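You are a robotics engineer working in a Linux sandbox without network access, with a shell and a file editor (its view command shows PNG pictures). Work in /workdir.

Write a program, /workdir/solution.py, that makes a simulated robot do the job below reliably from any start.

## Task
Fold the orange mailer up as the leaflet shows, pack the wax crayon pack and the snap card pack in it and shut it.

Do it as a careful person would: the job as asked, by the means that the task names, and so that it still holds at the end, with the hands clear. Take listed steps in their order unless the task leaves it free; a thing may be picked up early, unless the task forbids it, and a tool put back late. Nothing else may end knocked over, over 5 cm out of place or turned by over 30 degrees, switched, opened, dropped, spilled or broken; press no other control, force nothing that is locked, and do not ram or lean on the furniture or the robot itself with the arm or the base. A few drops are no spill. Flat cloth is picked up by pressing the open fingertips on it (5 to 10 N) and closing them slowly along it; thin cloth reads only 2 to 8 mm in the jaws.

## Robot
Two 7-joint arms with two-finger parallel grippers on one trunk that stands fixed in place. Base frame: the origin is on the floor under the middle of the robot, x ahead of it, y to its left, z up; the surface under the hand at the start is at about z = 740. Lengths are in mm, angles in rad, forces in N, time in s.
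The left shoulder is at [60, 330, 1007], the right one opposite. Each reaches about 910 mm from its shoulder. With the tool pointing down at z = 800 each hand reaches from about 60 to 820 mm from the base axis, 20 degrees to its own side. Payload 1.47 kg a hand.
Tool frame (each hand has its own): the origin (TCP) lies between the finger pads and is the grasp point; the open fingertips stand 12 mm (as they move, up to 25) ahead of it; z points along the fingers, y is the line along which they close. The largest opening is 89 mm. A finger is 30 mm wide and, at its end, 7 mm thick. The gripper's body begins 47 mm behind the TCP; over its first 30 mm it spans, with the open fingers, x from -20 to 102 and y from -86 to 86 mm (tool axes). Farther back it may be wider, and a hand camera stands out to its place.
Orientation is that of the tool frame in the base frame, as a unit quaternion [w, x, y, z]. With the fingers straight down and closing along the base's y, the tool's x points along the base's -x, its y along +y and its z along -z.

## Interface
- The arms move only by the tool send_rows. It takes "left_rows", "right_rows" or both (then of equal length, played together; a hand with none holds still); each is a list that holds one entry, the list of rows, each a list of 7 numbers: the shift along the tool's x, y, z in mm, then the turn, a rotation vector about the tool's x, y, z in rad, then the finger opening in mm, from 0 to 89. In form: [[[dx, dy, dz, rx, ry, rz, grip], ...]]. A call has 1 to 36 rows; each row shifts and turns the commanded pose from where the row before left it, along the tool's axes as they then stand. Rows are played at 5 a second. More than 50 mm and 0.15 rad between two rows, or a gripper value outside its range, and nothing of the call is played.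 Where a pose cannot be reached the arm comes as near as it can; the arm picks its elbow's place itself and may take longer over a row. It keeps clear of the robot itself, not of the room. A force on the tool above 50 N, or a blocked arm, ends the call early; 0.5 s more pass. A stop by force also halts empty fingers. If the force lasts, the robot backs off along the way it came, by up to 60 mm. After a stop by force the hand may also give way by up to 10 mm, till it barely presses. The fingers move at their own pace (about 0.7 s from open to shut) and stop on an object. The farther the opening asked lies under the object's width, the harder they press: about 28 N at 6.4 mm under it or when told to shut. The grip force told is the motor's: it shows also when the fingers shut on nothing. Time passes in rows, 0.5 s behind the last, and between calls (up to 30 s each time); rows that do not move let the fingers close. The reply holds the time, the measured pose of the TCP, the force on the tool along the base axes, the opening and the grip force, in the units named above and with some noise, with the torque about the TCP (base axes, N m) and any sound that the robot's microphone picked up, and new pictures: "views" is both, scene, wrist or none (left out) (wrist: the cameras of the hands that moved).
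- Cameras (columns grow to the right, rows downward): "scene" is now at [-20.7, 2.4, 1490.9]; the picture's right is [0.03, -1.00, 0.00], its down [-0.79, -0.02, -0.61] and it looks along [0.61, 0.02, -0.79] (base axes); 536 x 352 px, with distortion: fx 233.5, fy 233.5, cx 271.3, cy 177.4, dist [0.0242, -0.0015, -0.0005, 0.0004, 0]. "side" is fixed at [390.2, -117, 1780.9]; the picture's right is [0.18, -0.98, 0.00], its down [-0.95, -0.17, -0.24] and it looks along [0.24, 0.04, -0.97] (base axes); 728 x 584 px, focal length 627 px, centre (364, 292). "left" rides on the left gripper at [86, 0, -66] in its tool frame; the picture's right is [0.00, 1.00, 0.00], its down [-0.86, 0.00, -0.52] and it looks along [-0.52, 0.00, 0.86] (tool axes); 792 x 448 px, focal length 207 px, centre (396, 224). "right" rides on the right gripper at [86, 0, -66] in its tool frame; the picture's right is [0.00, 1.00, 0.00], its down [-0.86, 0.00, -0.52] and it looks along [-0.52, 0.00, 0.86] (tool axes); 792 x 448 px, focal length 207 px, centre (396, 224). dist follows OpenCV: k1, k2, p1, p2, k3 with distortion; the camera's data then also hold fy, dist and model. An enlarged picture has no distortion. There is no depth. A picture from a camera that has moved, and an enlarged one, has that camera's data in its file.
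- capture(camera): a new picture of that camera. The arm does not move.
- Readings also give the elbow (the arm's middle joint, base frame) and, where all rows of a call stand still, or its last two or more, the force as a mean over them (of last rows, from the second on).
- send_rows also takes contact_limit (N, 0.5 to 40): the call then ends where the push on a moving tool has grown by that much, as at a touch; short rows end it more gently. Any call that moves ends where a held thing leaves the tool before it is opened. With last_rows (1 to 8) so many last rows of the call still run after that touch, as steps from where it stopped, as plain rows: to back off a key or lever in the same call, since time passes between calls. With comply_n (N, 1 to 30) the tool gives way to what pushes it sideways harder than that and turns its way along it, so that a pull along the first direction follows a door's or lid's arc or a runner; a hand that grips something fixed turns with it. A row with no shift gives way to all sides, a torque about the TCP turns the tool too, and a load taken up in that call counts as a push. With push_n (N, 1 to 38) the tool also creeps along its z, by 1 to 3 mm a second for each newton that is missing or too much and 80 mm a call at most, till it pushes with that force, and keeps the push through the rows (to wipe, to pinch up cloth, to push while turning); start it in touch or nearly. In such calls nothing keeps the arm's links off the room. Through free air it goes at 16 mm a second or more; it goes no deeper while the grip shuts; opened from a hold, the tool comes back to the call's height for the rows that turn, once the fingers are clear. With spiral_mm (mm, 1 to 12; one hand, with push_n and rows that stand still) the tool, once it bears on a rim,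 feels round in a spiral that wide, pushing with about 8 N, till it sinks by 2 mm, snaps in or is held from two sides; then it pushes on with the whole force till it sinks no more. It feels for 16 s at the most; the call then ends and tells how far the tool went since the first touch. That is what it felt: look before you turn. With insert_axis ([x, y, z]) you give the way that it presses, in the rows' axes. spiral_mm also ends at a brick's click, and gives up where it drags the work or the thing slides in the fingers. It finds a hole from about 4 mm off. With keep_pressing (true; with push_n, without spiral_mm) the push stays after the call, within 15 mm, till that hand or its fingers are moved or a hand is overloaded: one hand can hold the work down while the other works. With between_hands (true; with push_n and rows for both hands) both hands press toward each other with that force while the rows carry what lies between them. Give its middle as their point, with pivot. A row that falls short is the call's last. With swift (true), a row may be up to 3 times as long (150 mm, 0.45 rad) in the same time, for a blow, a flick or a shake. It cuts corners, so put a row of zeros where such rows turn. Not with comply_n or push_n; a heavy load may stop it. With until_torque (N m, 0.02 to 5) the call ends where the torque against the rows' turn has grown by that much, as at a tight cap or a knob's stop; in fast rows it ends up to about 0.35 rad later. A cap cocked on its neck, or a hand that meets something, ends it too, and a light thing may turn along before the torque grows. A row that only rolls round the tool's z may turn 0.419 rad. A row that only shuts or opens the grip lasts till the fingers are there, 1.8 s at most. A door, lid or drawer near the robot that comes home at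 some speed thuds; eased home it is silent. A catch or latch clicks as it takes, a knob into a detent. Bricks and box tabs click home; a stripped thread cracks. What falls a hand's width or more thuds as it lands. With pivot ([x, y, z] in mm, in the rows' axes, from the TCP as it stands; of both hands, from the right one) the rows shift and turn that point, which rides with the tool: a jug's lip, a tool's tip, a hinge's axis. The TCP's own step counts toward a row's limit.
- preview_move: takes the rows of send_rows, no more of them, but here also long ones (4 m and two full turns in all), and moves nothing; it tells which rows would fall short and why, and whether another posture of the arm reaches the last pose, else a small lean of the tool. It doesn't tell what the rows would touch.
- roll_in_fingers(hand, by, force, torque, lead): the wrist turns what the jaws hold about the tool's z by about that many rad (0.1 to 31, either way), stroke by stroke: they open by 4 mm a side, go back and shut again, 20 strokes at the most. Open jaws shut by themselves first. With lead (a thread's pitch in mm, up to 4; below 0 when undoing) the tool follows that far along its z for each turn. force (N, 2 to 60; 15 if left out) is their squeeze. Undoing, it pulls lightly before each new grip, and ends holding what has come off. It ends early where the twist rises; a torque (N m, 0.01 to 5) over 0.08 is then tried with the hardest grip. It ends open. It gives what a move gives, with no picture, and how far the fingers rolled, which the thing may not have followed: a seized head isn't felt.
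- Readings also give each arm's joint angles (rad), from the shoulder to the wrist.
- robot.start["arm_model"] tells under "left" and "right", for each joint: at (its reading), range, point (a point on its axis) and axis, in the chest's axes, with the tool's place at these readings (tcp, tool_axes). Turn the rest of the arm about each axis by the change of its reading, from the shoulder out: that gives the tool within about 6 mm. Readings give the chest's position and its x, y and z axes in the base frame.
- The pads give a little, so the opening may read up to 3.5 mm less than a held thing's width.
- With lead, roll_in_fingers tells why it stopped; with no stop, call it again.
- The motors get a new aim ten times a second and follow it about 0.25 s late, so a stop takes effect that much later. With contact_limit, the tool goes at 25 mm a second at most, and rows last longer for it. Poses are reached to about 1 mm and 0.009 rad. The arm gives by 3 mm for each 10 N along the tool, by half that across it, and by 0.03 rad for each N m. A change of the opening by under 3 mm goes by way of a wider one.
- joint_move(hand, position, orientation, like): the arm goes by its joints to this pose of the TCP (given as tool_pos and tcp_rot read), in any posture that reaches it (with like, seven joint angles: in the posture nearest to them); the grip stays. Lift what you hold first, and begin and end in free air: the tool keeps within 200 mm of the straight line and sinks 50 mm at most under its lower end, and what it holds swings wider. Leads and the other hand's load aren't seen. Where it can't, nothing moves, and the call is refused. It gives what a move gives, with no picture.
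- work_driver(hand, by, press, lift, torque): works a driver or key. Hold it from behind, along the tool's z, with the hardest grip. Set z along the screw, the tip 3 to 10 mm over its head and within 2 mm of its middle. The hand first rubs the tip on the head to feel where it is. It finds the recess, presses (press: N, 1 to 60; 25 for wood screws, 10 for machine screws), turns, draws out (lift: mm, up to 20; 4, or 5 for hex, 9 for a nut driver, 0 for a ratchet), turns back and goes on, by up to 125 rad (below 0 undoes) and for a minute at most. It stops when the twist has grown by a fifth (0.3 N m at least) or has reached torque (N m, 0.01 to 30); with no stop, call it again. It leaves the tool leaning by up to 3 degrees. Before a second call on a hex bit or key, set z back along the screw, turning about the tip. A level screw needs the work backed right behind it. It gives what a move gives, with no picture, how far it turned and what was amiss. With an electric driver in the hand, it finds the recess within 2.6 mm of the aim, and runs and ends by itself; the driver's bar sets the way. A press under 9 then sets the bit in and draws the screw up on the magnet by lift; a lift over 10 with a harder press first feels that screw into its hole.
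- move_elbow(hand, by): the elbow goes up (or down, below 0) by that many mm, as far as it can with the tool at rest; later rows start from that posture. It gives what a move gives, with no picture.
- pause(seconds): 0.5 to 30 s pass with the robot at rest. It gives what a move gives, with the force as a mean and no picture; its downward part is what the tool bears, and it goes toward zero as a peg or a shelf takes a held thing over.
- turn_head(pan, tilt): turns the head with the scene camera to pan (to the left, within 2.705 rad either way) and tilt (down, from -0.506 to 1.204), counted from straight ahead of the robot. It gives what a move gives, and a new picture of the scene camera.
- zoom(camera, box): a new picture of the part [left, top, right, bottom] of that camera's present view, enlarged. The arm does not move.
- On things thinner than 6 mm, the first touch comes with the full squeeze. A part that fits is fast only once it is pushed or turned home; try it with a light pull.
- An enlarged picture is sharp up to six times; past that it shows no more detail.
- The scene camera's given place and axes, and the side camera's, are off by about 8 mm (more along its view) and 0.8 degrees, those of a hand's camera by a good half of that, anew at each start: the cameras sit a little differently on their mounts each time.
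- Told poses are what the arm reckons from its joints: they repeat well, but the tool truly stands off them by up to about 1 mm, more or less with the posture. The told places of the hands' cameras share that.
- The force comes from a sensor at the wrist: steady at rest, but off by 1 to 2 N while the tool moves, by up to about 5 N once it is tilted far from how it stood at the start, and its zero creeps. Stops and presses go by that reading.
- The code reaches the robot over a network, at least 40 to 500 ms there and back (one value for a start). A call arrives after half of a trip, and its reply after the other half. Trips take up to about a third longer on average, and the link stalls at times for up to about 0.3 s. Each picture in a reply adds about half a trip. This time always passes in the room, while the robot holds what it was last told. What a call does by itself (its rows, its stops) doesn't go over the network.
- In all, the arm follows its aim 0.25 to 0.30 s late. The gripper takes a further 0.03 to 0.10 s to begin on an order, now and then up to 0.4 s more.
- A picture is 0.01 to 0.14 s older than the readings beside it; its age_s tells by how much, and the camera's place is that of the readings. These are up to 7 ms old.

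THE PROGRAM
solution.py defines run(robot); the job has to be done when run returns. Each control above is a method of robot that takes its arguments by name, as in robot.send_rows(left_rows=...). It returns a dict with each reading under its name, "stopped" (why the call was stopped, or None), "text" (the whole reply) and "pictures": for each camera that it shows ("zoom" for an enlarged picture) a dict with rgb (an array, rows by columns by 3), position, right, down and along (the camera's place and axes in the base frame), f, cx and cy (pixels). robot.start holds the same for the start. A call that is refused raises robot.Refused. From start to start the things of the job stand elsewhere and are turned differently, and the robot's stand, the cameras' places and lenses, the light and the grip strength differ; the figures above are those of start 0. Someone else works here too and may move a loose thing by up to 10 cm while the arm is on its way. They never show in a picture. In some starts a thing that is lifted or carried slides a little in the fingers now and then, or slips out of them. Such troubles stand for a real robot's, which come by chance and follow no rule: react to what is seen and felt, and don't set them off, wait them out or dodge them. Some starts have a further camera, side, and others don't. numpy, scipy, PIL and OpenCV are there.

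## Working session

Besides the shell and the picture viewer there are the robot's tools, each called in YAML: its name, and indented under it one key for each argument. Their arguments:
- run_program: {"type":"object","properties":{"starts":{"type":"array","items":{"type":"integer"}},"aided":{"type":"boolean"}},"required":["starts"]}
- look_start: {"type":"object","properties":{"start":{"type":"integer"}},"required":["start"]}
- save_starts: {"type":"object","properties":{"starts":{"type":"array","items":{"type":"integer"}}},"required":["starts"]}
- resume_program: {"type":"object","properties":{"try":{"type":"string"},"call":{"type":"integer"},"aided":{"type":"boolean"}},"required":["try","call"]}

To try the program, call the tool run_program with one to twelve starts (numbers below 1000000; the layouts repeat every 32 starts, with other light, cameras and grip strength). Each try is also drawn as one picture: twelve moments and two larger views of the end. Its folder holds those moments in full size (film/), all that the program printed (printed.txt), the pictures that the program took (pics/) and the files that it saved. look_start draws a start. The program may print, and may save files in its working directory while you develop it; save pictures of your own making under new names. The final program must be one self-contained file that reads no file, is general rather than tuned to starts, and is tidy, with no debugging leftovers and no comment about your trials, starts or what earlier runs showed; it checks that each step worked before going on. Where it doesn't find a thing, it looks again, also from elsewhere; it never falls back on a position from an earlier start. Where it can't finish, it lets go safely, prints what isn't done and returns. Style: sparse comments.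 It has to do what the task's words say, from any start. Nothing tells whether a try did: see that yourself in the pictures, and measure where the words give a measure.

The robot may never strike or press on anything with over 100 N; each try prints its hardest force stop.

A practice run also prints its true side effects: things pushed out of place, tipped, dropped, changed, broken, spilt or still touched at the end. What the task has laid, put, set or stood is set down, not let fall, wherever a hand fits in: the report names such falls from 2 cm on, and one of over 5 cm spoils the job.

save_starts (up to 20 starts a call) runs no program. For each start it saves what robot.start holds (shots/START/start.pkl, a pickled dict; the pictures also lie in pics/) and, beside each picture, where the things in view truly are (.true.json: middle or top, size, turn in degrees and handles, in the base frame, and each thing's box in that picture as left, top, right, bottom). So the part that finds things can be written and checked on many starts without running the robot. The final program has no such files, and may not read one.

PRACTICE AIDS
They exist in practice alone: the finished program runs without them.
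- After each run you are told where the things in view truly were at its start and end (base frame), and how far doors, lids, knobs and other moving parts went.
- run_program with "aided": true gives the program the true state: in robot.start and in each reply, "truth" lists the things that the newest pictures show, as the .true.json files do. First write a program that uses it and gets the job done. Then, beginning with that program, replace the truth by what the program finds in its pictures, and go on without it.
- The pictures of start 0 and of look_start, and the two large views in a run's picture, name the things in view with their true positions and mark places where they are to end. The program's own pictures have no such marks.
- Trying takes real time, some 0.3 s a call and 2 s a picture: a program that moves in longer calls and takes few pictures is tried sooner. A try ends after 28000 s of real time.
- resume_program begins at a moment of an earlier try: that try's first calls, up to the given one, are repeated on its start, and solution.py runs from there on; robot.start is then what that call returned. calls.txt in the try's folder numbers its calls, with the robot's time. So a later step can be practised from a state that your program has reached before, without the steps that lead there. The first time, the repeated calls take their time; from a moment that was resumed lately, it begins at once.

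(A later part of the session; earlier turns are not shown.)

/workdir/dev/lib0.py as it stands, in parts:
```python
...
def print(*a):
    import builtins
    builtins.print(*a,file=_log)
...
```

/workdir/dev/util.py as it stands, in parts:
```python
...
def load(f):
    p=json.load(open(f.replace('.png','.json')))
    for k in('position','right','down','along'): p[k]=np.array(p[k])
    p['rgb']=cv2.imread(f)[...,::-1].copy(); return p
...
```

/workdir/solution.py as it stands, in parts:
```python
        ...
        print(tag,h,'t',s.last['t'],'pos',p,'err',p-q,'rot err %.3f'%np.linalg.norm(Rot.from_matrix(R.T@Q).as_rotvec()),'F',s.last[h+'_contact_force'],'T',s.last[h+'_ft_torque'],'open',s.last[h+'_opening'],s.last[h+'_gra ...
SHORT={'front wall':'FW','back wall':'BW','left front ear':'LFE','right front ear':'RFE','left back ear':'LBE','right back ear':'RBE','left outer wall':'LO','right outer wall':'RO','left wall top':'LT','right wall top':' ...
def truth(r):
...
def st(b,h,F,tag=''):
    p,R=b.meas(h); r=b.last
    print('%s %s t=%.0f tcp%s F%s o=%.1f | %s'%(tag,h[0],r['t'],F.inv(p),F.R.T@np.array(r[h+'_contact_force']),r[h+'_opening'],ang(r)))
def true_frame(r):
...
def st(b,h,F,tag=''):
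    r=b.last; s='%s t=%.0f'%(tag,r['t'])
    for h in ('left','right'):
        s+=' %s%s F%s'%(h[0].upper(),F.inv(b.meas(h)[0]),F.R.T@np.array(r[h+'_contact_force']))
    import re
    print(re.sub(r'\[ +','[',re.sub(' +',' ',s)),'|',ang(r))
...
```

```bash
cd /workdir; cut -c1-200 runs/011_start16/printed.txt | grep -v '^jm' | tail -24; echo; cut -c1-200 runs/012_start16/printed.txt | tail -14; tail -5 runs/011_start16/calls.txt | cut -c1-150
```

```text
STOP stopped in row 6 (left hand): the force on the tool changed by as much as was asked; the commanded pose now lies on the row's line, as far along as the tool got
touch l t=10 tcp[25.  34.6 26.2] F[ 0.5 -0.6  0.7] o=0.0 | [456.0, 112.0, 741.0] y-96.0 t0 | 
press l t=11 tcp[25.5 36.2 24.3] F[-2.4 -7.  22. ] o=0.0 | [457.0, 112.0, 741.0] y-96.0 t0 | 
  zero r t=17 tcp[  28.4 -135.9    0.8] F[ 0.4 -0.5 -0.4] o=0.0 | [458.0, 111.0, 741.0] y-96.0 t0 | FW=1
fold 40 T 0.194 r t=18 tcp[  28.2 -122.3   47.3] F[ 0.4 -1.6 -3.5] o=0.0 | [458.0, 111.0, 742.0] y-96.0 t1 | BW=1 FW=42
fold 60 T 0.196 r t=20 tcp[  25.7 -108.    56.5] F[ 1.4 -8.6  5.1] o=0.0 | [461.0, 111.0, 741.0] y-96.0 t0 | FW=52 RO=1
fold 95 T 0.204 r t=21 tcp[ 25.1 -77.5  66.9] F[ 1.5 -4.   9.5] o=0.0 | [461.0, 111.0, 741.0] y-96.0 t0 | FW=86 RO=1
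fold 75 T 0.056 r t=22 tcp[ 24.9 -92.7  63.7] F[ 0.3 -3.8  6.7] o=0.0 | [461.0, 111.0, 741.0] y-96.0 t0 | FW=72 RO=1
fold 44 T -0.026 r t=24 tcp[  28.2 -119.    52.1] F[0.5 0.1 0.1] o=0.0 | [461.0, 111.0, 741.0] y-96.0 t0 | FW=42 RO=1
fold 95 T 0.245 r t=26 tcp[ 25.5 -78.2  66.9] F[ 2.6 -4.4 12.1] o=0.0 | [462.0, 111.0, 741.0] y-96.0 t0 | FW=85 RO=1
fold 125 T 0.196 r t=27 tcp[ 26.9 -55.4  54.3] F[ 0.5 -3.2  3.4] o=0.0 | [462.0, 111.0, 741.0] y-96.0 t0 | FW=114 RO=1
fold 100 T 0.012 r t=29 tcp[ 28.2 -72.9  59.2] F[-0.  -1.5  0.2] o=0.0 | [462.0, 111.0, 741.0] y-96.0 t0 | FW=91 RO=1
fold 60 T -0.089 r t=30 tcp[  28.2 -103.6   53.1] F[0.1 0.  0.4] o=0.0 | [462.0, 111.0, 741.0] y-96.0 t0 | FW=59 RO=1
fold 125 T 0.173 r t=33 tcp[ 27.6 -54.6  54.1] F[ 0.4 -2.8  3.4] o=0.0 | [462.0, 111.0, 741.0] y-96.0 t0 | FW=115 RO=1
fold 150 T 0.480 r t=34 tcp[ 27.3 -33.8  50.3] F[ 2.7 -6.3  7.6] o=0.0 | [462.0, 111.0, 741.0] y-96.0 t0 | FW=139 LFE=-7 RFE=-7
 l t=34 tcp[25.9 39.8 24.8] F[-0.4  0.7 17.9] o=0.0 | [462.0, 111.0, 741.0] y-96.0 t0 | FW=139 LFE=-7 RFE=-7
fold 120 T 0.036 r t=36 tcp[ 28.5 -57.9  54.4] F[-0.1 -1.3  1. ] o=0.0 | [462.0, 111.0, 741.0] y-96.0 t0 | FW=111 LFE=-1 RFE=-1
fold 90 T -0.030 r t=37 tcp[ 28.  -80.3  59.8] F[ 0.4 -0.6  0.1] o=0.0 | [462.0, 111.0, 741.0] y-96.0 t0 | FW=83 LFE=-1 RFE=-1
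fold 60 T -0.094 r t=38 tcp[  28.3 -103.7   52.7] F[0.2 0.1 0.4] o=0.0 | [462.0, 111.0, 741.0] y-96.0 t0 | FW=70 LFE=-1 RFE=-1
  later r t=44 tcp[  28.2 -103.5   52.7] F[ 0.1 -0.2  0. ] o=0.0 | [462.0, 111.0, 741.0] y-96.0 t0 | FW=70 LFE=-1 RFE=-1
61.589414834976196

/workdir/runs/012_start16 ['stopped', 'text', 't', 'left_tool_pos', 'left_tcp_rot', 'left_contact_force', 'left_ft_torque', 'left_opening', 'left_grasp_force', 'left_joint angles', 'left_elbow', 'righ
fold 100  r t=40 tcp[ 27.7 -72.1  56.7] F[-0.4 -1.9 -0.1] o=0.0 | [462.0, 111.0, 741.0] y-96.0 t0 | FW=100 LFE=-1 RFE=-1
fold 135  r t=42 tcp[ 28.4 -42.   54.2] F[ 0.1 -3.2  1.1] o=0.0 | [462.0, 111.0, 741.0] y-96.0 t0 | FW=134 LFE=-1 RFE=-1
  later r t=62 tcp[ 28.4 -41.6  54.5] F[ 0.3 -2.7  1.1] o=0.0 | [462.0, 111.0, 741.0] y-96.0 t0 | FW=134 LFE=-1 RFE=-1
fold 60  r t=65 tcp[  28.2 -100.4   50.6] F[0.2 0.1 0.5] o=0.0 | [462.0, 111.0, 741.0] y-96.0 t0 | FW=78 LFE=-1 RFE=-1
fold 135  r t=68 tcp[ 28.1 -41.4  53.9] F[ 1.  -3.   1.7] o=0.0 | [462.0, 111.0, 741.0] y-96.0 t0 | FW=135 LFE=-1 RFE=-1
fold 145  r t=68 tcp[ 27.9 -38.8  50.8] F[ 3.7 -6.4  6.6] o=0.0 | [462.0, 111.0, 741.0] y-96.0 t0 | FW=139 LFE=-8 RFE=-8
fold 155  r t=70 tcp[ 28.  -35.8  47.5] F[ 6.5 -9.1 12.3] o=0.0 | [462.0, 111.0, 741.0] y-96.0 t0 | FW=144 LFE=-20 RFE=-20
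fold 165  r t=70 tcp[ 27.8 -33.3  43.9] F[  8.6 -10.5  17.6] o=0.0 | [462.0, 111.0, 741.0] y-96.0 t0 | FW=150 LFE=-37 RFE=-37
fold 175  r t=71 tcp[ 27.9 -29.7  36.4] F[ 7.7 -8.8 17.7] o=0.0 | [462.0, 111.0, 741.0] y-96.0 t0 | FW=160 LFE=-75 RFE=-75
fold 60  r t=75 tcp[  28.  -100.1   50.4] F[0.3 0.3 0.3] o=0.0 | [462.0, 111.0, 741.0] y-96.0 t0 | FW=88 LFE=-36 RFE=-36
  later r t=78 tcp[ 27.8 -99.8  50.7] F[0.5 0.3 0.3] o=0.0 | [462.0, 111.0, 741.0] y-96.0 t0 | FW=88 LFE=-36 RFE=-36
82.06501770019531
19 34.1 s send_rows
20 35.5 s send_rows
21 36.9 s send_rows
22 38.3 s send_rows
23 43.9 s pause
```

```bash
cd /workdir; cat tmp/top.py; ls tmp | head -40; ls shots/0 shots/0/pics; python3 - <<'EOF'
import json,glob
for s in range(32):
    T={}
    for f in glob.glob(f'shots/{s}/pics/*.true.json'):
        d=json.load(open(f)); d=d if isinstance(d,list) else d.get('things',d)
        for t in d: T[t['name']]=t
    o=''
    for n in ('orange mailer','wax crayon pack','snap card pack'):
        t=T.get(n); o+=' %s %s'%(t['centre'][:2],t['yaw']) if t else ' -'
    print(s,o,[n for n in T if 'mailer' not in n and 'pack' not in n])
EOF
```

```text
import json,glob,pickle,numpy as np,cv2
def proj(p,P):
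    d=P-np.asarray(p['position']); z=d@np.asarray(p['along']); x=d@np.asarray(p['right'])/z; y=d@np.asarray(p['down'])/z
    if 'dist' in p:
        k1,k2,p1,p2,k3=p['dist']; r2=x*x+y*y; g=1+k1*r2+k2*r2*r2+k3*r2**3
        x,y=x*g+2*p1*x*y+p2*(r2+2*x*x), y*g+p1*(r2+2*y*y)+2*p2*x*y
    return np.stack([p['f']*x+p['cx'],p.get('fy',p['f'])*y+p['cy']],-1)
def top(p,x0=150,x1=1150,y0=-700,y1=800,s=0.36,z=743):
    xs=np.arange(x1,x0,-1/s); ys=np.arange(y1,y0,-1/s)
    P=np.stack(np.broadcast_arrays(xs[:,None],ys[None,:],z),-1).astype(float)
    uv=proj(p,P).astype(np.float32)
    return cv2.remap(p['rgb'],uv[...,0],uv[...,1],cv2.INTER_LINEAR)
if __name__=='__main__':
  for k in range(2):
    ims=[]
    for s in range(16*k,16*k+16):
        d=pickle.load(open(f'shots/{s}/start.pkl','rb'))
        im=top(d['pictures']['side'])[...,::-1].copy()
        cv2.putText(im,str(s),(5,25),0,0.9,(0,255,255),2)
        for x in range(200,1150,100): cv2.line(im,(0,int((1150-x)*.36)),(8,int((1150-x)*.36)),(255,255,255),1)
        cv2.line(im,(int(800*.36),340),(int(800*.36),360),(0,0,255),2)
        ims.append(im)
    cv2.imwrite(f'tmp/tops{k}.png',np.vstack([np.hstack(ims[4*j:4*j+4]) for j in range(4)]))
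a.png
blank.png
grip.png
k.py
leaf.png
sides0.png
sides1.png
sides2.png
sides3.png
summ.py
top.py
tops0.png
tops1.png
shots/0:
pics
start.pkl

shots/0/pics:
000_left.json
000_left.png
000_left.true.json
000_right.json
000_right.png
000_right.true.json
000_scene.json
000_scene.png
000_scene.true.json
000_side.json
000_side.png
000_side.true.json
0  [547.0, 40.0] -108.0 [614.0, 295.0] 163.0 [696.0, -403.0] 177.0 []
1  [548.0, 23.0] -62.0 [678.0, 301.0] 49.0 [659.0, -326.0] -93.0 []
2  [553.0, 85.0] -84.0 [682.0, 290.0] 33.0 [474.0, -289.0] 25.0 []
3  [602.0, 76.0] 70.0 [543.0, 352.0] -143.0 [508.0, -317.0] -172.0 []
4  [426.0, -2.0] -115.0 [523.0, 321.0] -63.0 [560.0, -361.0] 35.0 []
5  [599.0, 115.0] -113.0 [598.0, 345.0] -144.0 [484.0, -333.0] 54.0 []
6  [604.0, 73.0] 134.0 [494.0, 411.0] -16.0 [590.0, -295.0] 88.0 []
7  [580.0, -13.0] -62.0 [628.0, 405.0] 158.0 [554.0, -338.0] -124.0 []
8  [561.0, 185.0] -75.0 [553.0, 503.0] -166.0 [648.0, -164.0] 88.0 []
9  [519.0, -18.0] -98.0 [571.0, 345.0] -146.0 [638.0, -317.0] 141.0 []
10  [514.0, 152.0] -134.0 [493.0, 383.0] 28.0 [721.0, -202.0] -22.0 []
11  [506.0, 67.0] -47.0 [506.0, 451.0] 50.0 [460.0, -174.0] -143.0 []
12  [455.0, 10.0] -96.0 [595.0, 227.0] -168.0 [594.0, -278.0] 143.0 ['bell ornament']
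13  [566.0, 193.0] -76.0 [578.0, 510.0] 35.0 [551.0, -202.0] -117.0 []
14  [572.0, 85.0] -89.0 [723.0, 440.0] -125.0 [698.0, -98.0] 90.0 []
15  [556.0, 32.0] -100.0 [735.0, 240.0] -114.0 [693.0, -278.0] -16.0 []
16  [456.0, 112.0] -96.0 [617.0, 381.0] 65.0 [570.0, -372.0] 159.0 []
17  [564.0, 18.0] -108.0 [660.0, 356.0] 48.0 [650.0, -252.0] -176.0 []
18  [539.0, 10.0] -146.0 [543.0, 315.0] -140.0 [558.0, -324.0] -45.0 []
19  [571.0, 39.0] 149.0 [514.0, 393.0] -109.0 [596.0, -315.0] -110.0 []
20  [576.0, 120.0] 32.0 [664.0, 316.0] 6.0 [576.0, -232.0] 30.0 []
21  [663.0, 182.0] 109.0 [510.0, 526.0] -161.0 [584.0, -147.0] -88.0 []
22  [596.0, 59.0] 51.0 [625.0, 409.0] 67.0 [450.0, -220.0] -165.0 []
23  [548.0, 83.0] -137.0 [446.0, 361.0] 122.0 [439.0, -223.0] 87.0 []
24  [677.0, 116.0] 92.0 [714.0, 483.0] 83.0 [845.0, -157.0] 58.0 []
25  [545.0, 34.0] -88.0 [612.0, 443.0] 1.0 [604.0, -292.0] -69.0 []
26  [491.0, 80.0] -58.0 [495.0, 385.0] -74.0 [568.0, -270.0] 39.0 []
27  [555.0, 50.0] -58.0 [566.0, 298.0] -73.0 [678.0, -399.0] -20.0 []
28  [453.0, -1.0] -122.0 [401.0, 269.0] 178.0 [641.0, -267.0] 90.0 []
29  [601.0, 84.0] 116.0 [588.0, 368.0] 12.0 [537.0, -213.0] 2.0 []
30  [510.0, -43.0] -72.0 [491.0, 311.0] -16.0 [477.0, -407.0] 92.0 []
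31  [604.0, 84.0] -30.0 [539.0, 412.0] -1.0 [514.0, -201.0] 160.0 []
```

View /workdir/tmp/tops0.png

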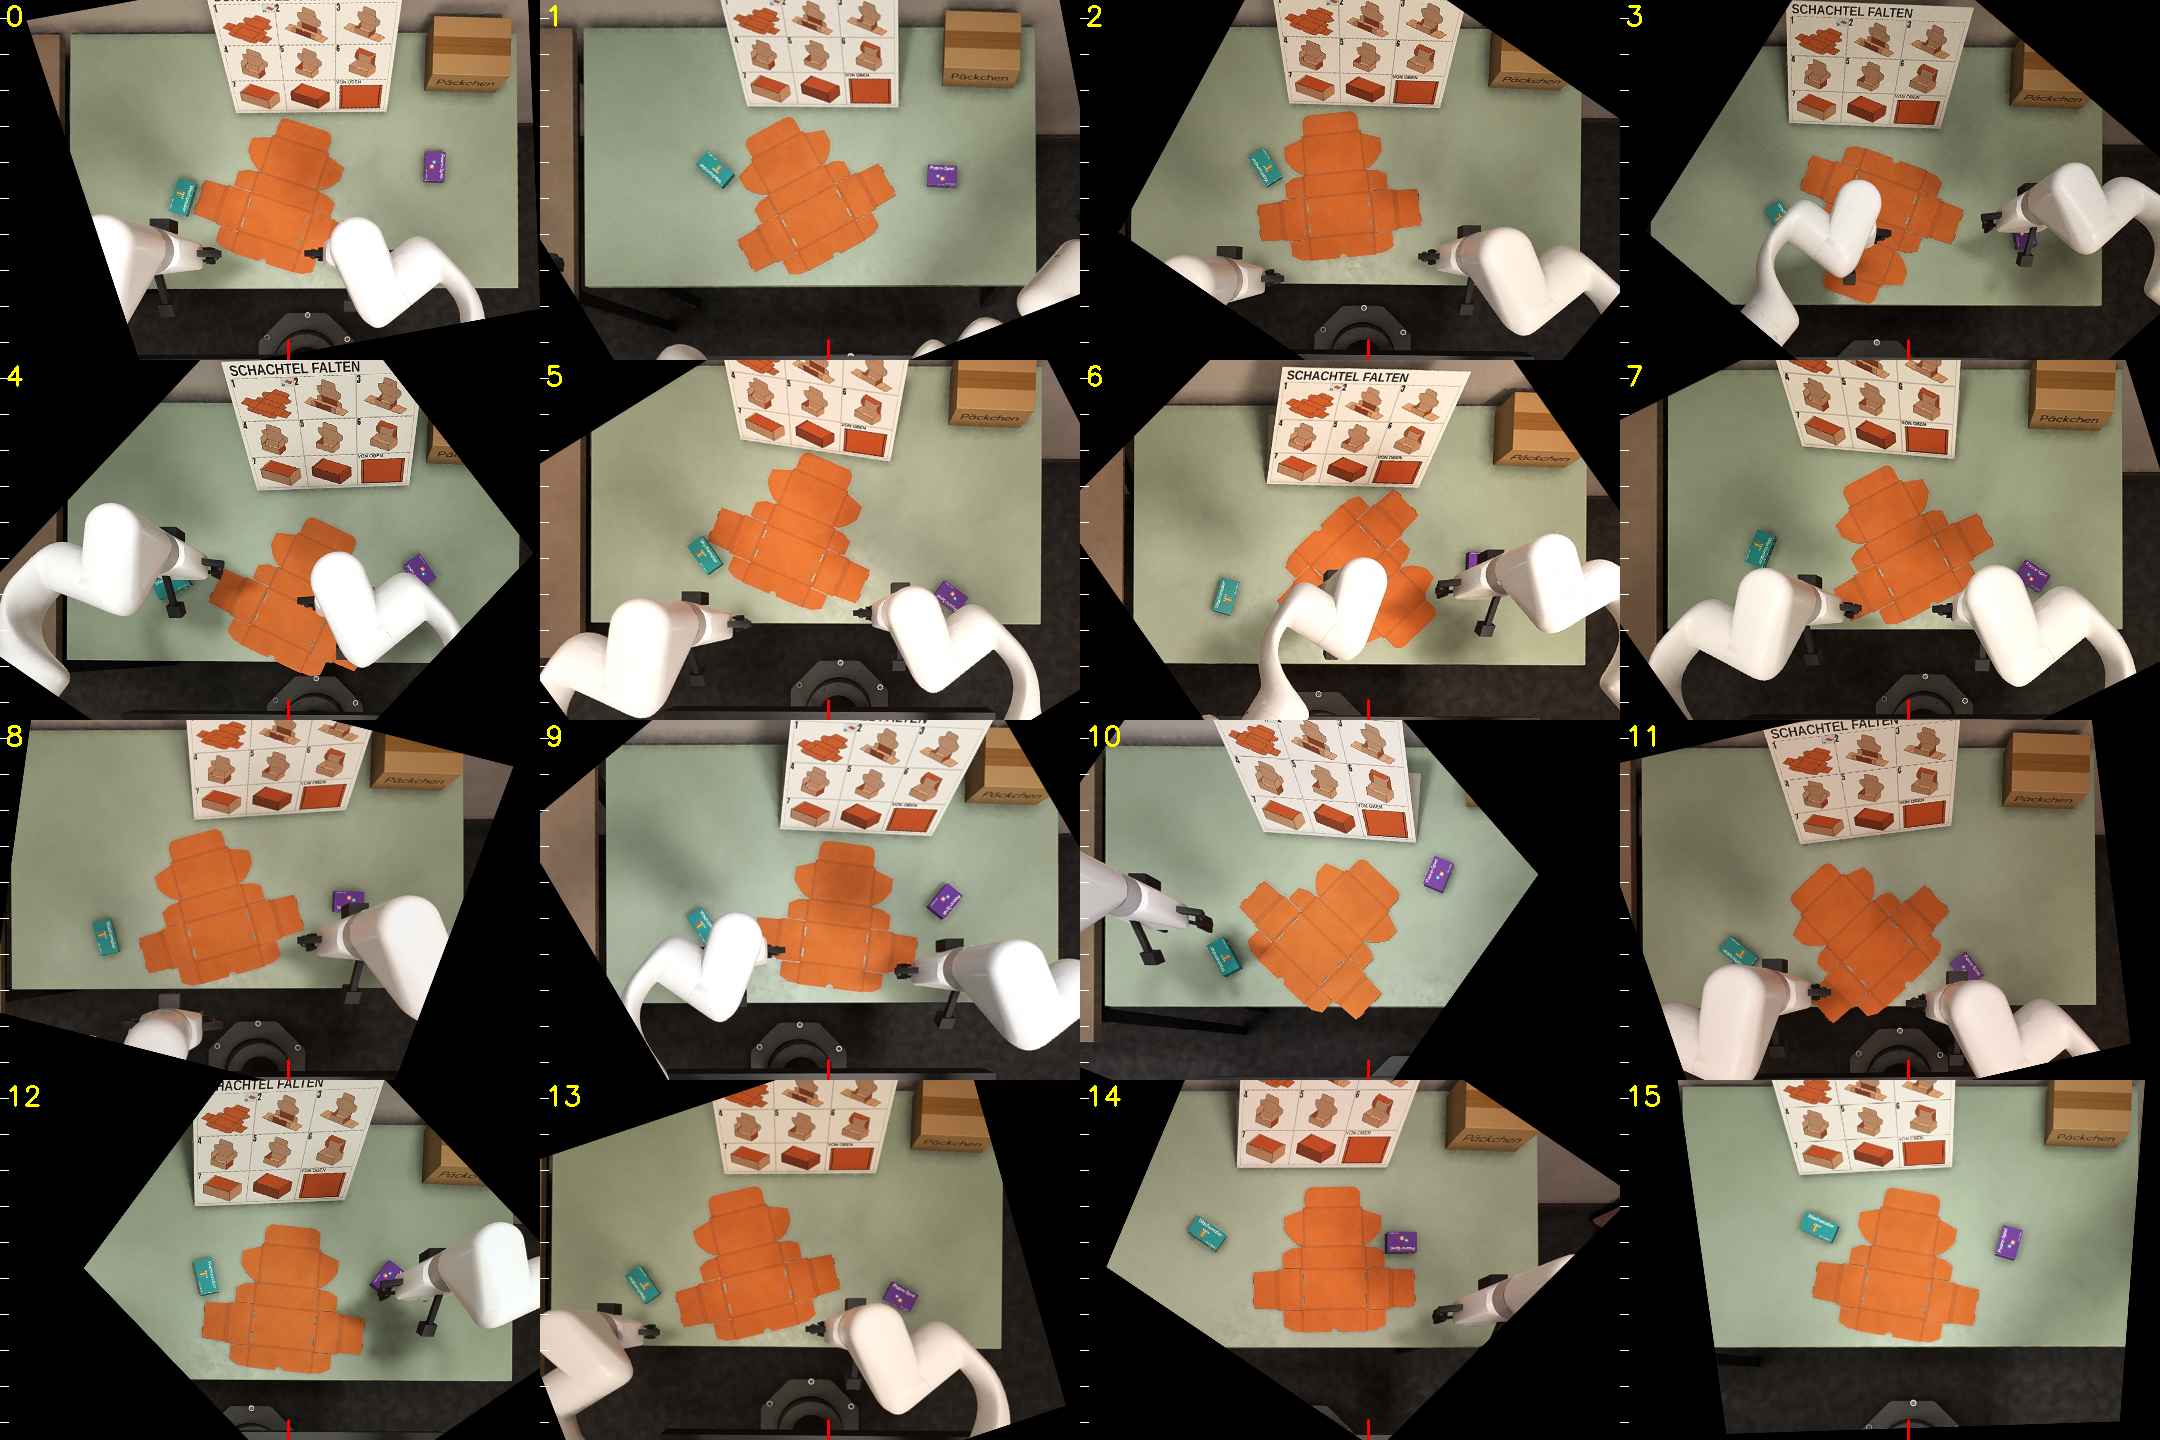

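View /workdir/tmp/tops1.png

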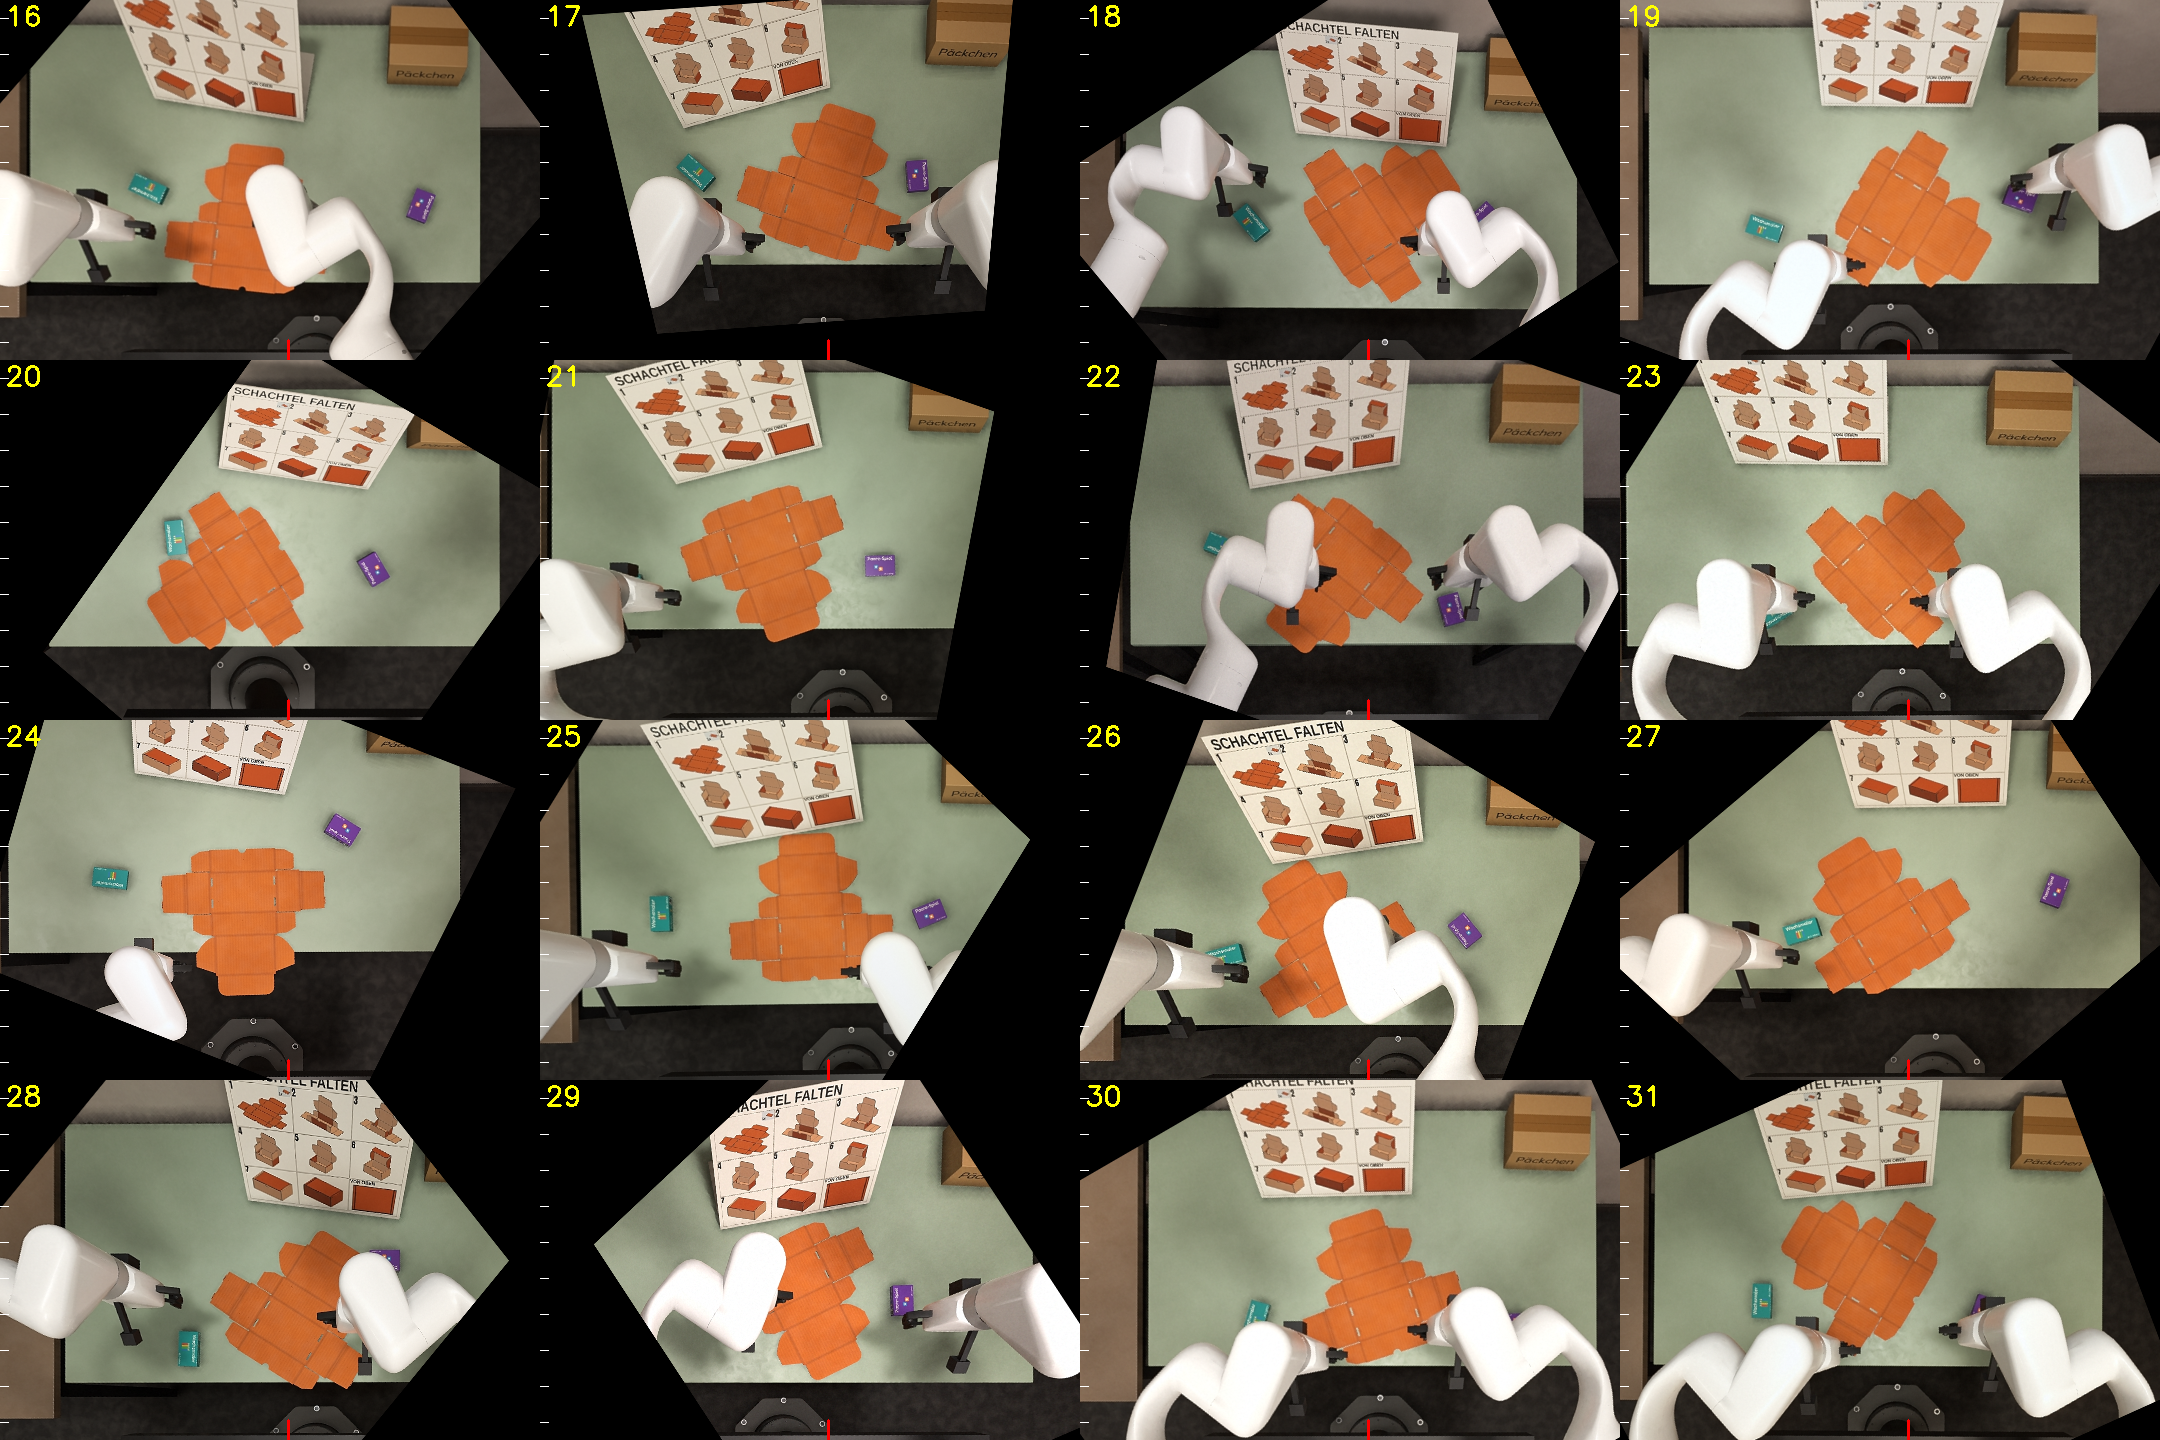

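```bash
cd /workdir; cat > dev/core.py <<'EOF'
import numpy as np
import cv2
from scipy.spatial.transform import Rotation

HANDS = ('left', 'right')
UP = np.array([0.0, 0.0, 1.0])
GIVE = 0.46  # mm that a hand yields for each newton


class Failure(Exception):
    pass


def unit(v):
    v = np.asarray(v, float)
    return v / np.linalg.norm(v)


def turn(vector):
    return Rotation.from_rotvec(vector).as_matrix()


def turn_vector(R):
    return Rotation.from_matrix(R).as_rotvec()


def axes(z, x):
    z = unit(z)
    x = unit(np.asarray(x, float) - z * (z @ x))
    return np.stack([x, np.cross(z, x), z], 1)


def cos(degrees):
    return np.cos(np.radians(degrees))


def sin(degrees):
    return np.sin(np.radians(degrees))


def wrap(degrees):
    return (degrees + 180) % 360 - 180


def steps(a, b, size):
    return np.linspace(a, b, max(1, int(np.ceil(abs(b - a) / size))) + 1)[1:]


def other(hand):
    return HANDS[hand == 'left']


def side_of(hand):
    return 1 if hand == 'left' else -1


def tip_reach(grip):
    """How far the fingertips stand ahead of the TCP at this opening."""
    return np.sqrt(55.0 ** 2 - (grip / 2 - 9) ** 2) - 29.9


def at_tip(tip, R, grip=0, x=0, y=0):
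    """The pose that puts the point (x, y) of the fingertips' plane at tip."""
    return np.asarray(tip, float) - R @ [x, y, tip_reach(grip)], R, grip


class Frame:
    """Mailer axes: u along the front wall, v toward the lid, z up from the table."""

    def __init__(self, origin, yaw, mirror=1):
        self.origin, self.yaw, self.mirror = np.array(origin, float), yaw, mirror
        self.R = turn(UP * np.radians(yaw)) * [mirror, 1, 1]

    def point(self, *p):
        return self.origin + self.way(*p)

    def way(self, *d):
        return self.R @ np.ravel(d)

    def local(self, p):
        return (np.asarray(p) - self.origin) @ self.R

    def tool(self, z, x):
        return axes(self.way(z), self.way(x))

    def facing(self, direction):
        """The same frame, mirrored if need be so that u points this way."""
        return Frame(self.origin, self.yaw, self.mirror * np.sign(self.R[:, 0] @ direction))


class Chain:
    """Kinematics of one arm, used to choose postures away from the joint limits."""

    def __init__(self, start, hand):
        model = start['arm_model'][hand]
        chest, place = np.array(start['chest axes'], float).T, np.array(start['chest position'], float)
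        self.hand, self.at = hand, np.array(model['at'])
        self.low, self.high = np.array(model['range']).T
        self.points = np.array(model['point']) @ chest.T + place
        self.axes = np.array([unit(a) for a in np.array(model['axis']) @ chest.T])
        self.tcp = chest @ model['tcp'] + place
        self.tool = Rotation.from_matrix(chest @ np.array(model['tool_axes']).T).as_matrix()
        self.cross = [np.cross(np.eye(3), a) for a in self.axes]

    def forward(self, q):
        R, shift, points, ways = np.eye(3), np.zeros(3), np.empty((7, 3)), np.empty((7, 3))
        for i, (K, angle) in enumerate(zip(self.cross, q - self.at)):
            points[i], ways[i] = R @ self.points[i] + shift, R @ self.axes[i]
            R = R @ (np.eye(3) + np.sin(angle) * K + (1 - np.cos(angle)) * K @ K)
            shift = points[i] - R @ self.points[i]
        return R @ self.tcp + shift, R @ self.tool, points, ways

    def solve(self, p, R, q, rest):
        for i in range(40):
            at, now, points, ways = self.forward(q)
            error = np.r_[(p - at) / 300, turn_vector(R @ now.T)]
            if i > 8 and np.linalg.norm(error) < 1e-3:
                break
            J = np.vstack([np.cross(ways, at - points).T / 300, ways.T])
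            change = J.T @ np.linalg.solve(J @ J.T + 2e-3 * np.eye(6), error)
            if i < 8:
                change += (np.eye(7) - np.linalg.pinv(J) @ J) @ (0.3 * (rest - q))
            q = np.clip(q + change * min(1, 0.5 / max(1e-9, abs(change).max())), self.low + 0.03, self.high - 0.03)
        return q, np.linalg.norm(error)

    def posture(self, p, R):
        reach = p - self.points[0]
        rest = np.array([-side_of(self.hand) * np.arctan2(reach[1], reach[0]), 0.3, 0, 1.6, 0, 1.2, 0])
        found = [self.solve(p, R, rest + [0, 0, 0, 0, q5, 0, q7], rest) for q7 in (0, -2, 2) for q5 in (0, -1.2, 1.2)]

        def cost(item):
            q, error = item
            return (100 * (error > 2e-3) + error + abs(q[2]) + 0.5 * abs(q[4]) + 0.3 * abs(q[6])
                    + 3 * max(0, abs(q[6]) - 2.6) + 2 * (q[5] < 0))
        return min(found, key=cost)[0]


class Arms:
    """Moves the hands through absolute poses (position, axes, opening)."""

    def __init__(self, robot):
        self.robot, self.last = robot, robot.start
        self.chains = {h: Chain(robot.start, h) for h in HANDS}
        self.aim = {h: (*self.pose(h), float(np.clip(self.opening(h), 0, 89))) for h in HANDS}

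    def pose(self, hand):
        w, x, y, z = self.last[hand + '_tcp_rot']
        return np.array(self.last[hand + '_tool_pos'], float), Rotation.from_quat([x, y, z, w]).as_matrix()

    def tip(self, hand):
        p, R = self.pose(hand)
        return p + R[:, 2] * tip_reach(self.opening(hand))

    def force(self, hand):
        return np.array(self.last[hand + '_contact_force'], float)

    def opening(self, hand):
        return self.last[hand + '_opening']

    def note(self, reply):
        self.last = reply
        return reply

    def wait(self, seconds):
        self.note(self.robot.pause(seconds=seconds))

    def path(self, hand, poses, step=45, angle=0.14):
        p, R, grip = self.aim[hand]
        path = []
        for q, Q, opening in poses:
            twist = turn_vector(R.T @ Q)
            count = max(np.linalg.norm(q - p) / step, np.linalg.norm(twist) / angle)
            path += [(p + (q - p) * k, R @ turn(twist * k), opening) for k in steps(0, 1, 1 / max(count, 1))]
            p, R = q, Q
        return path

    def play(self, paths, **options):
        """Plays the hands' paths together; False if the robot stopped them."""
        length = max(map(len, paths.values()))
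        for first in range(0, length, 36):
            rows = {}
            for hand, path in paths.items():
                rows[hand + '_rows'] = [[]]
                for i in range(first, min(first + 36, length)):
                    (p, R, _), (q, Q, grip) = self.aim[hand], path[min(i, len(path) - 1)]
                    rows[hand + '_rows'][0].append([*map(float, (*R.T @ (q - p), *turn_vector(R.T @ Q), grip))])
                    self.aim[hand] = q, Q, grip
            if self.note(self.robot.send_rows(**rows, **options))['stopped']:
                for hand in paths:
                    self.aim[hand] = (*self.pose(hand), self.aim[hand][2])
                return False
        return True

    def go(self, hand, *poses, step=45, angle=0.14, **options):
        return self.play({hand: self.path(hand, poses, step, angle)}, **options)

    def shifted(self, hand, by=(0, 0, 0), grip=None):
        p, R, opening = self.aim[hand]
        return p + by, R, opening if grip is None else grip

    def shift(self, hand, by=(0, 0, 0), grip=None, **options):
        return self.go(hand, self.shifted(hand, by, grip), **options)

    def swing(self, hand, pose):
        """Goes to a pose in free air by the joints, in a posture with room to move on."""
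        p, R, _ = pose
        x, y, z, w = map(float, Rotation.from_matrix(R).as_quat())
        like = self.chains[hand].posture(p, R)
        self.note(self.robot.joint_move(hand=hand, position=[*map(float, p)], orientation=[w, x, y, z],
                                        like=[*map(float, like)]))
        self.aim[hand] = p, R, self.aim[hand][2]

    def press(self, hand, newtons):
        """Bears down on what the hand touches, without pushing it sideways."""
        for _ in range(3):
            force = self.force(hand)
            if abs(force[2] - newtons) < 3 and np.hypot(*force[:2]) < 3:
                break
            self.shift(hand, [0.25 * force[0], 0.25 * force[1], 0.9 * GIVE * (force[2] - newtons)])
EOF
cat > dev/devtools.py <<'EOF'

# ---- dev tools
import time, re, builtins
np.set_printoptions(precision=1, suppress=True, linewidth=200)
_log = open('log.txt', 'w', buffering=1)
def log(*a): builtins.print(re.sub(r'\[ +', '[', re.sub(' +', ' ', ' '.join(map(str, a)))), file=_log)
SHORT={'front wall':'FW','back wall':'BW','left front ear':'LFE','right front ear':'RFE','left back ear':'LBE','right back ear':'RBE','left outer wall':'LO','right outer wall':'RO','left wall top':'LT','right wall top':'RT','left inner wall':'LI','right inner wall':'RI','left lid wing':'LW','right lid wing':'RW','tuck flap':'TF'}
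def truth(r): return {t['name']:t for t in r.get('truth',[])}
def ang(r):
    T=truth(r); s=''
    m=T.get('orange mailer')
    if m: s+='%d,%d,%d y%d t%d | '%(*m['centre'],m['yaw'],m['tilt'])
    return s+' '.join('%s=%.0f'%(SHORT.get(n[14:],n[14:]),t['now']) for n,t in sorted(T.items()) if 'now' in t and abs(t['now'])>0.5)
def true_frame(A):
    m=truth(A.last)['orange mailer']; return Frame([*m['centre'][:2],740],m['yaw'])
def st(A,F,tag='',hands=HANDS):
    r=A.last; s='%s t=%.0f'%(tag,r['t'])
    for h in hands:
        e=np.linalg.norm(A.pose(h)[0]-A.aim[h][0])
        s+=' %s%s F%s'%(h[0].upper(),np.round(F.local(A.tip(h))).astype(int),A.force(h)@F.R)+(' e%.0f'%e if e>2 else '')+(' o%.1f'%A.opening(h) if A.opening(h)>0.5 else '')
    snd=[l for l in re.split(r'[\n;]',r.get('text','')) if re.search('sound|click|thud',l)]
    log(s,'|',ang(r),r.get('stopped') or '',*snd)
def shot(A,cam,P,half,name=None):
    pic=A.robot.start['pictures'][cam] if cam=='side' else A.robot.capture(camera=cam)['pictures'][cam]
    d=np.asarray(P)-pic['position']; z=d@pic['along']; u=pic['f']*(d@pic['right'])/z+pic['cx']; v=pic['f']*(d@pic['down'])/z+pic['cy']
    H,W=pic['rgb'].shape[:2]; w=min(half*pic['f']/z,W/2); h=w*H/W
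    u=np.clip(u,w,W-w); v=np.clip(v,h,H-h)
    return A.robot.zoom(camera=cam,box=[int(u-w),int(v-h),int(u+w),int(v+h)])
EOF
cat > dev/e8.py <<'EOF'

def slide(A, hand, F, spot, goals):
    total = sum(wrap(b.yaw - a.yaw) for a, b in zip([F] + goals, goals))
    start = F.point(*spot, 2.5)
    away = start - A.chains[hand].points[0]
    az = np.degrees(np.arctan2(away[1], away[0])) - total / 2
    R = axes(-UP, [cos(az), sin(az), 0])
    A.swing(hand, at_tip(start + 130 * UP, R, 89))
    A.go(hand, at_tip(start + 60 * UP, R, 89), at_tip(start + 8 * UP, R, 89))
    A.go(hand, at_tip(start - 10 * UP, R, 89), step=3, contact_limit=3)
    A.press(hand, 10); st(A, F, 'pressed', [hand])
    p, R, _ = A.aim[hand]
    local, tool = F.local(p), F.R.T @ R
    for G in goals:
        A.go(hand, (G.point(local), G.R @ tool, 89), step=25, angle=0.1); st(A, G, 'slid', [hand])
    A.shift(hand, 120 * UP)

def wall_tool(F, s, e):
    return F.tool([0, -s * cos(e), -sin(e)], [1, 0, 0])

def on_edge(F, s, u, a, e, length):
    w, n = np.array([0, s * cos(a), sin(a)]), np.array([0, s * sin(a), -cos(a)])
    z, t = np.array([0, -s * cos(e), -sin(e)]), np.array([0, -s * sin(e), cos(e)])
    return at_tip(F.point([u, 57 * s, 1.3] + length * w + 1.3 * n + 22 * z - 13 * t), wall_tool(F, s, e))

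def on_face(F, s, u, a, e, r):
    w, n = np.array([0, s * cos(a), sin(a)]), np.array([0, s * sin(a), -cos(a)])
    return at_tip(F.point([u, 57 * s, 1.3] + r * w + (1.3 + 6 * abs(cos(a - e))) * n), wall_tool(F, s, e))

def raise_walls(A, F):
    F = F.facing([1, 0, 0])
    back = 'left' if F.R[1, 1] > 0 else 'right'; front = other(back)
    R = wall_tool(F, 1, 45)
    A.swing(back, at_tip(F.point(-8, 90, 130), R))
    A.go(back, at_tip(F.point(-8, 38, 50), R), at_tip(F.point(-8, 38, 14), R))
    A.go(back, at_tip(F.point(-8, 38, -5), R), step=3, contact_limit=3)
    A.press(back, 20); st(A, F, 'hold')
    F = true_frame(A).facing([1, 0, 0])
    p, R, _ = on_edge(F, -1, -60, -6, 45, 62)
    A.swing(front, (p + F.way(0, -45, 150), R, 0))
    A.go(front, (p + F.way(0, -45, 60), R, 0), (p + F.way(0, -35, 0), R, 0), (p, R, 0)); st(A, F, 'under')
    A.go(front, *[on_edge(F, -1, -60, a, 45, 62) for a in steps(-6, 66, 9)]); st(A, F, 'a66')
    A.go(front, *[on_edge(F, -1, -60, a, 45, 62) for a in (50, 35)], on_face(F, -1, -60, 25, 45, 80)); st(A, F, 'off')
    A.go(front, on_face(F, -1, -8, 25, 45, 80), *[on_edge(F, -1, -8, a, 45, 62) for a in steps(25, 60, 9)],
         *[on_face(F, -1, -8, a, 45, 40) for a in steps(66, 135, 9)]); st(A, F, 'a135')
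    for a in (148, 156, 162):
        A.go(front, on_face(F, -1, -8, a, 45, 40)); st(A, F, 'a%d' % a)
    A.shift(back, F.way(0, 0, 25), step=5); st(A, F, 'released')
    F = true_frame(A).facing([1, 0, 0])
    p, R, _ = on_edge(F, 1, -60, -2, 30, 229.5)
    A.go(back, A.shifted(back, F.way(0, 40, 40)), (p + F.way(0, 35, 70), R, 0), (p + F.way(0, 35, 0), R, 0), (p, R, 0)); st(A, F, 'under')
    A.go(back, *[on_edge(F, 1, -60, a, 30, 229.5) for a in steps(-2, 50, 6)]); st(A, F, 'b50')
    A.go(back, *[on_face(F, 1, -60, a, 30, 207) for a in steps(50, 100, 8)]); st(A, F, 'b100')
    A.go(back, *[on_face(F, 1, -60, a, 30, 207) for a in steps(100, 50, 10)], on_face(F, 1, -60, 25, 30, 207)); st(A, F, 'off')
    A.go(back, at_tip(F.point(-8, 145, 28), R)); st(A, F, 'low')
    A.go(back, on_face(F, 1, -8, 70, 30, 40), step=15); st(A, F, 'b70')
    A.go(back, *[on_face(F, 1, -8, a, 30 + (a - 70) * 15 / 65, 40) for a in steps(70, 135, 9)]); st(A, F, 'b135')
    for a in (148, 156, 162, 168):
        A.go(back, on_face(F, 1, -8, a, 45, 40)); st(A, F, 'b%d' % a)
    shot(A, 'scene', F.point(0, 0, 50), 250)
    A.wait(10); st(A, F, 'held')
    A.play({h: A.path(h, [on_face(F, s, -8, a, 45, 40) for a in steps(160, 70, 12)] + [at_tip(F.point(-8, s * 190, 70), wall_tool(F, s, 45))]) for h, s in ((front, -1), (back, 1))}); st(A, F, 'done')
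    shot(A, 'scene', F.point(0, 0, 50), 250)

def run(robot):
    A = Arms(robot); t0 = time.time(); F = true_frame(A); edge = 351
    A.shift('left', [0, 200, 0])
    s = -1
    G = Frame([edge + 35, -60 * s, 740], 90 - 90 * s)
    spot = (0, 40)
    pivot = np.array([edge + 150, G.point(*spot, 0)[1], 740])
    mid = lambda yaw: Frame(pivot - Frame([0, 0, 0], yaw).way(*spot, 0), yaw)
    slide(A, 'right', F, spot, [mid(F.yaw), mid(G.yaw), G])
    A.shift('right', [0, -150, 100]); st(A, G, 'after')
    raise_walls(A, true_frame(A))
    log(time.time() - t0)
EOF
cat > mk.sh <<'EOF'
#!/bin/bash
cd /workdir; f=""; for n in core devtools "$@"; do f="$f dev/$n.py"; done; cat $f > solution.py; python3 -m py_compile solution.py
EOF
chmod +x mk.sh; ./mk.sh e8; python3 - <<'EOF'
import json,glob
print({t['centre'][2] for s in range(32) for f in glob.glob(f'/workdir/shots/{s}/pics/*side.true.json') for t in (lambda d:d if isinstance(d,list) else d['things'])(json.load(open(f))) if t['name']=='orange mailer'})
EOF
```

```text
{741.0}
```

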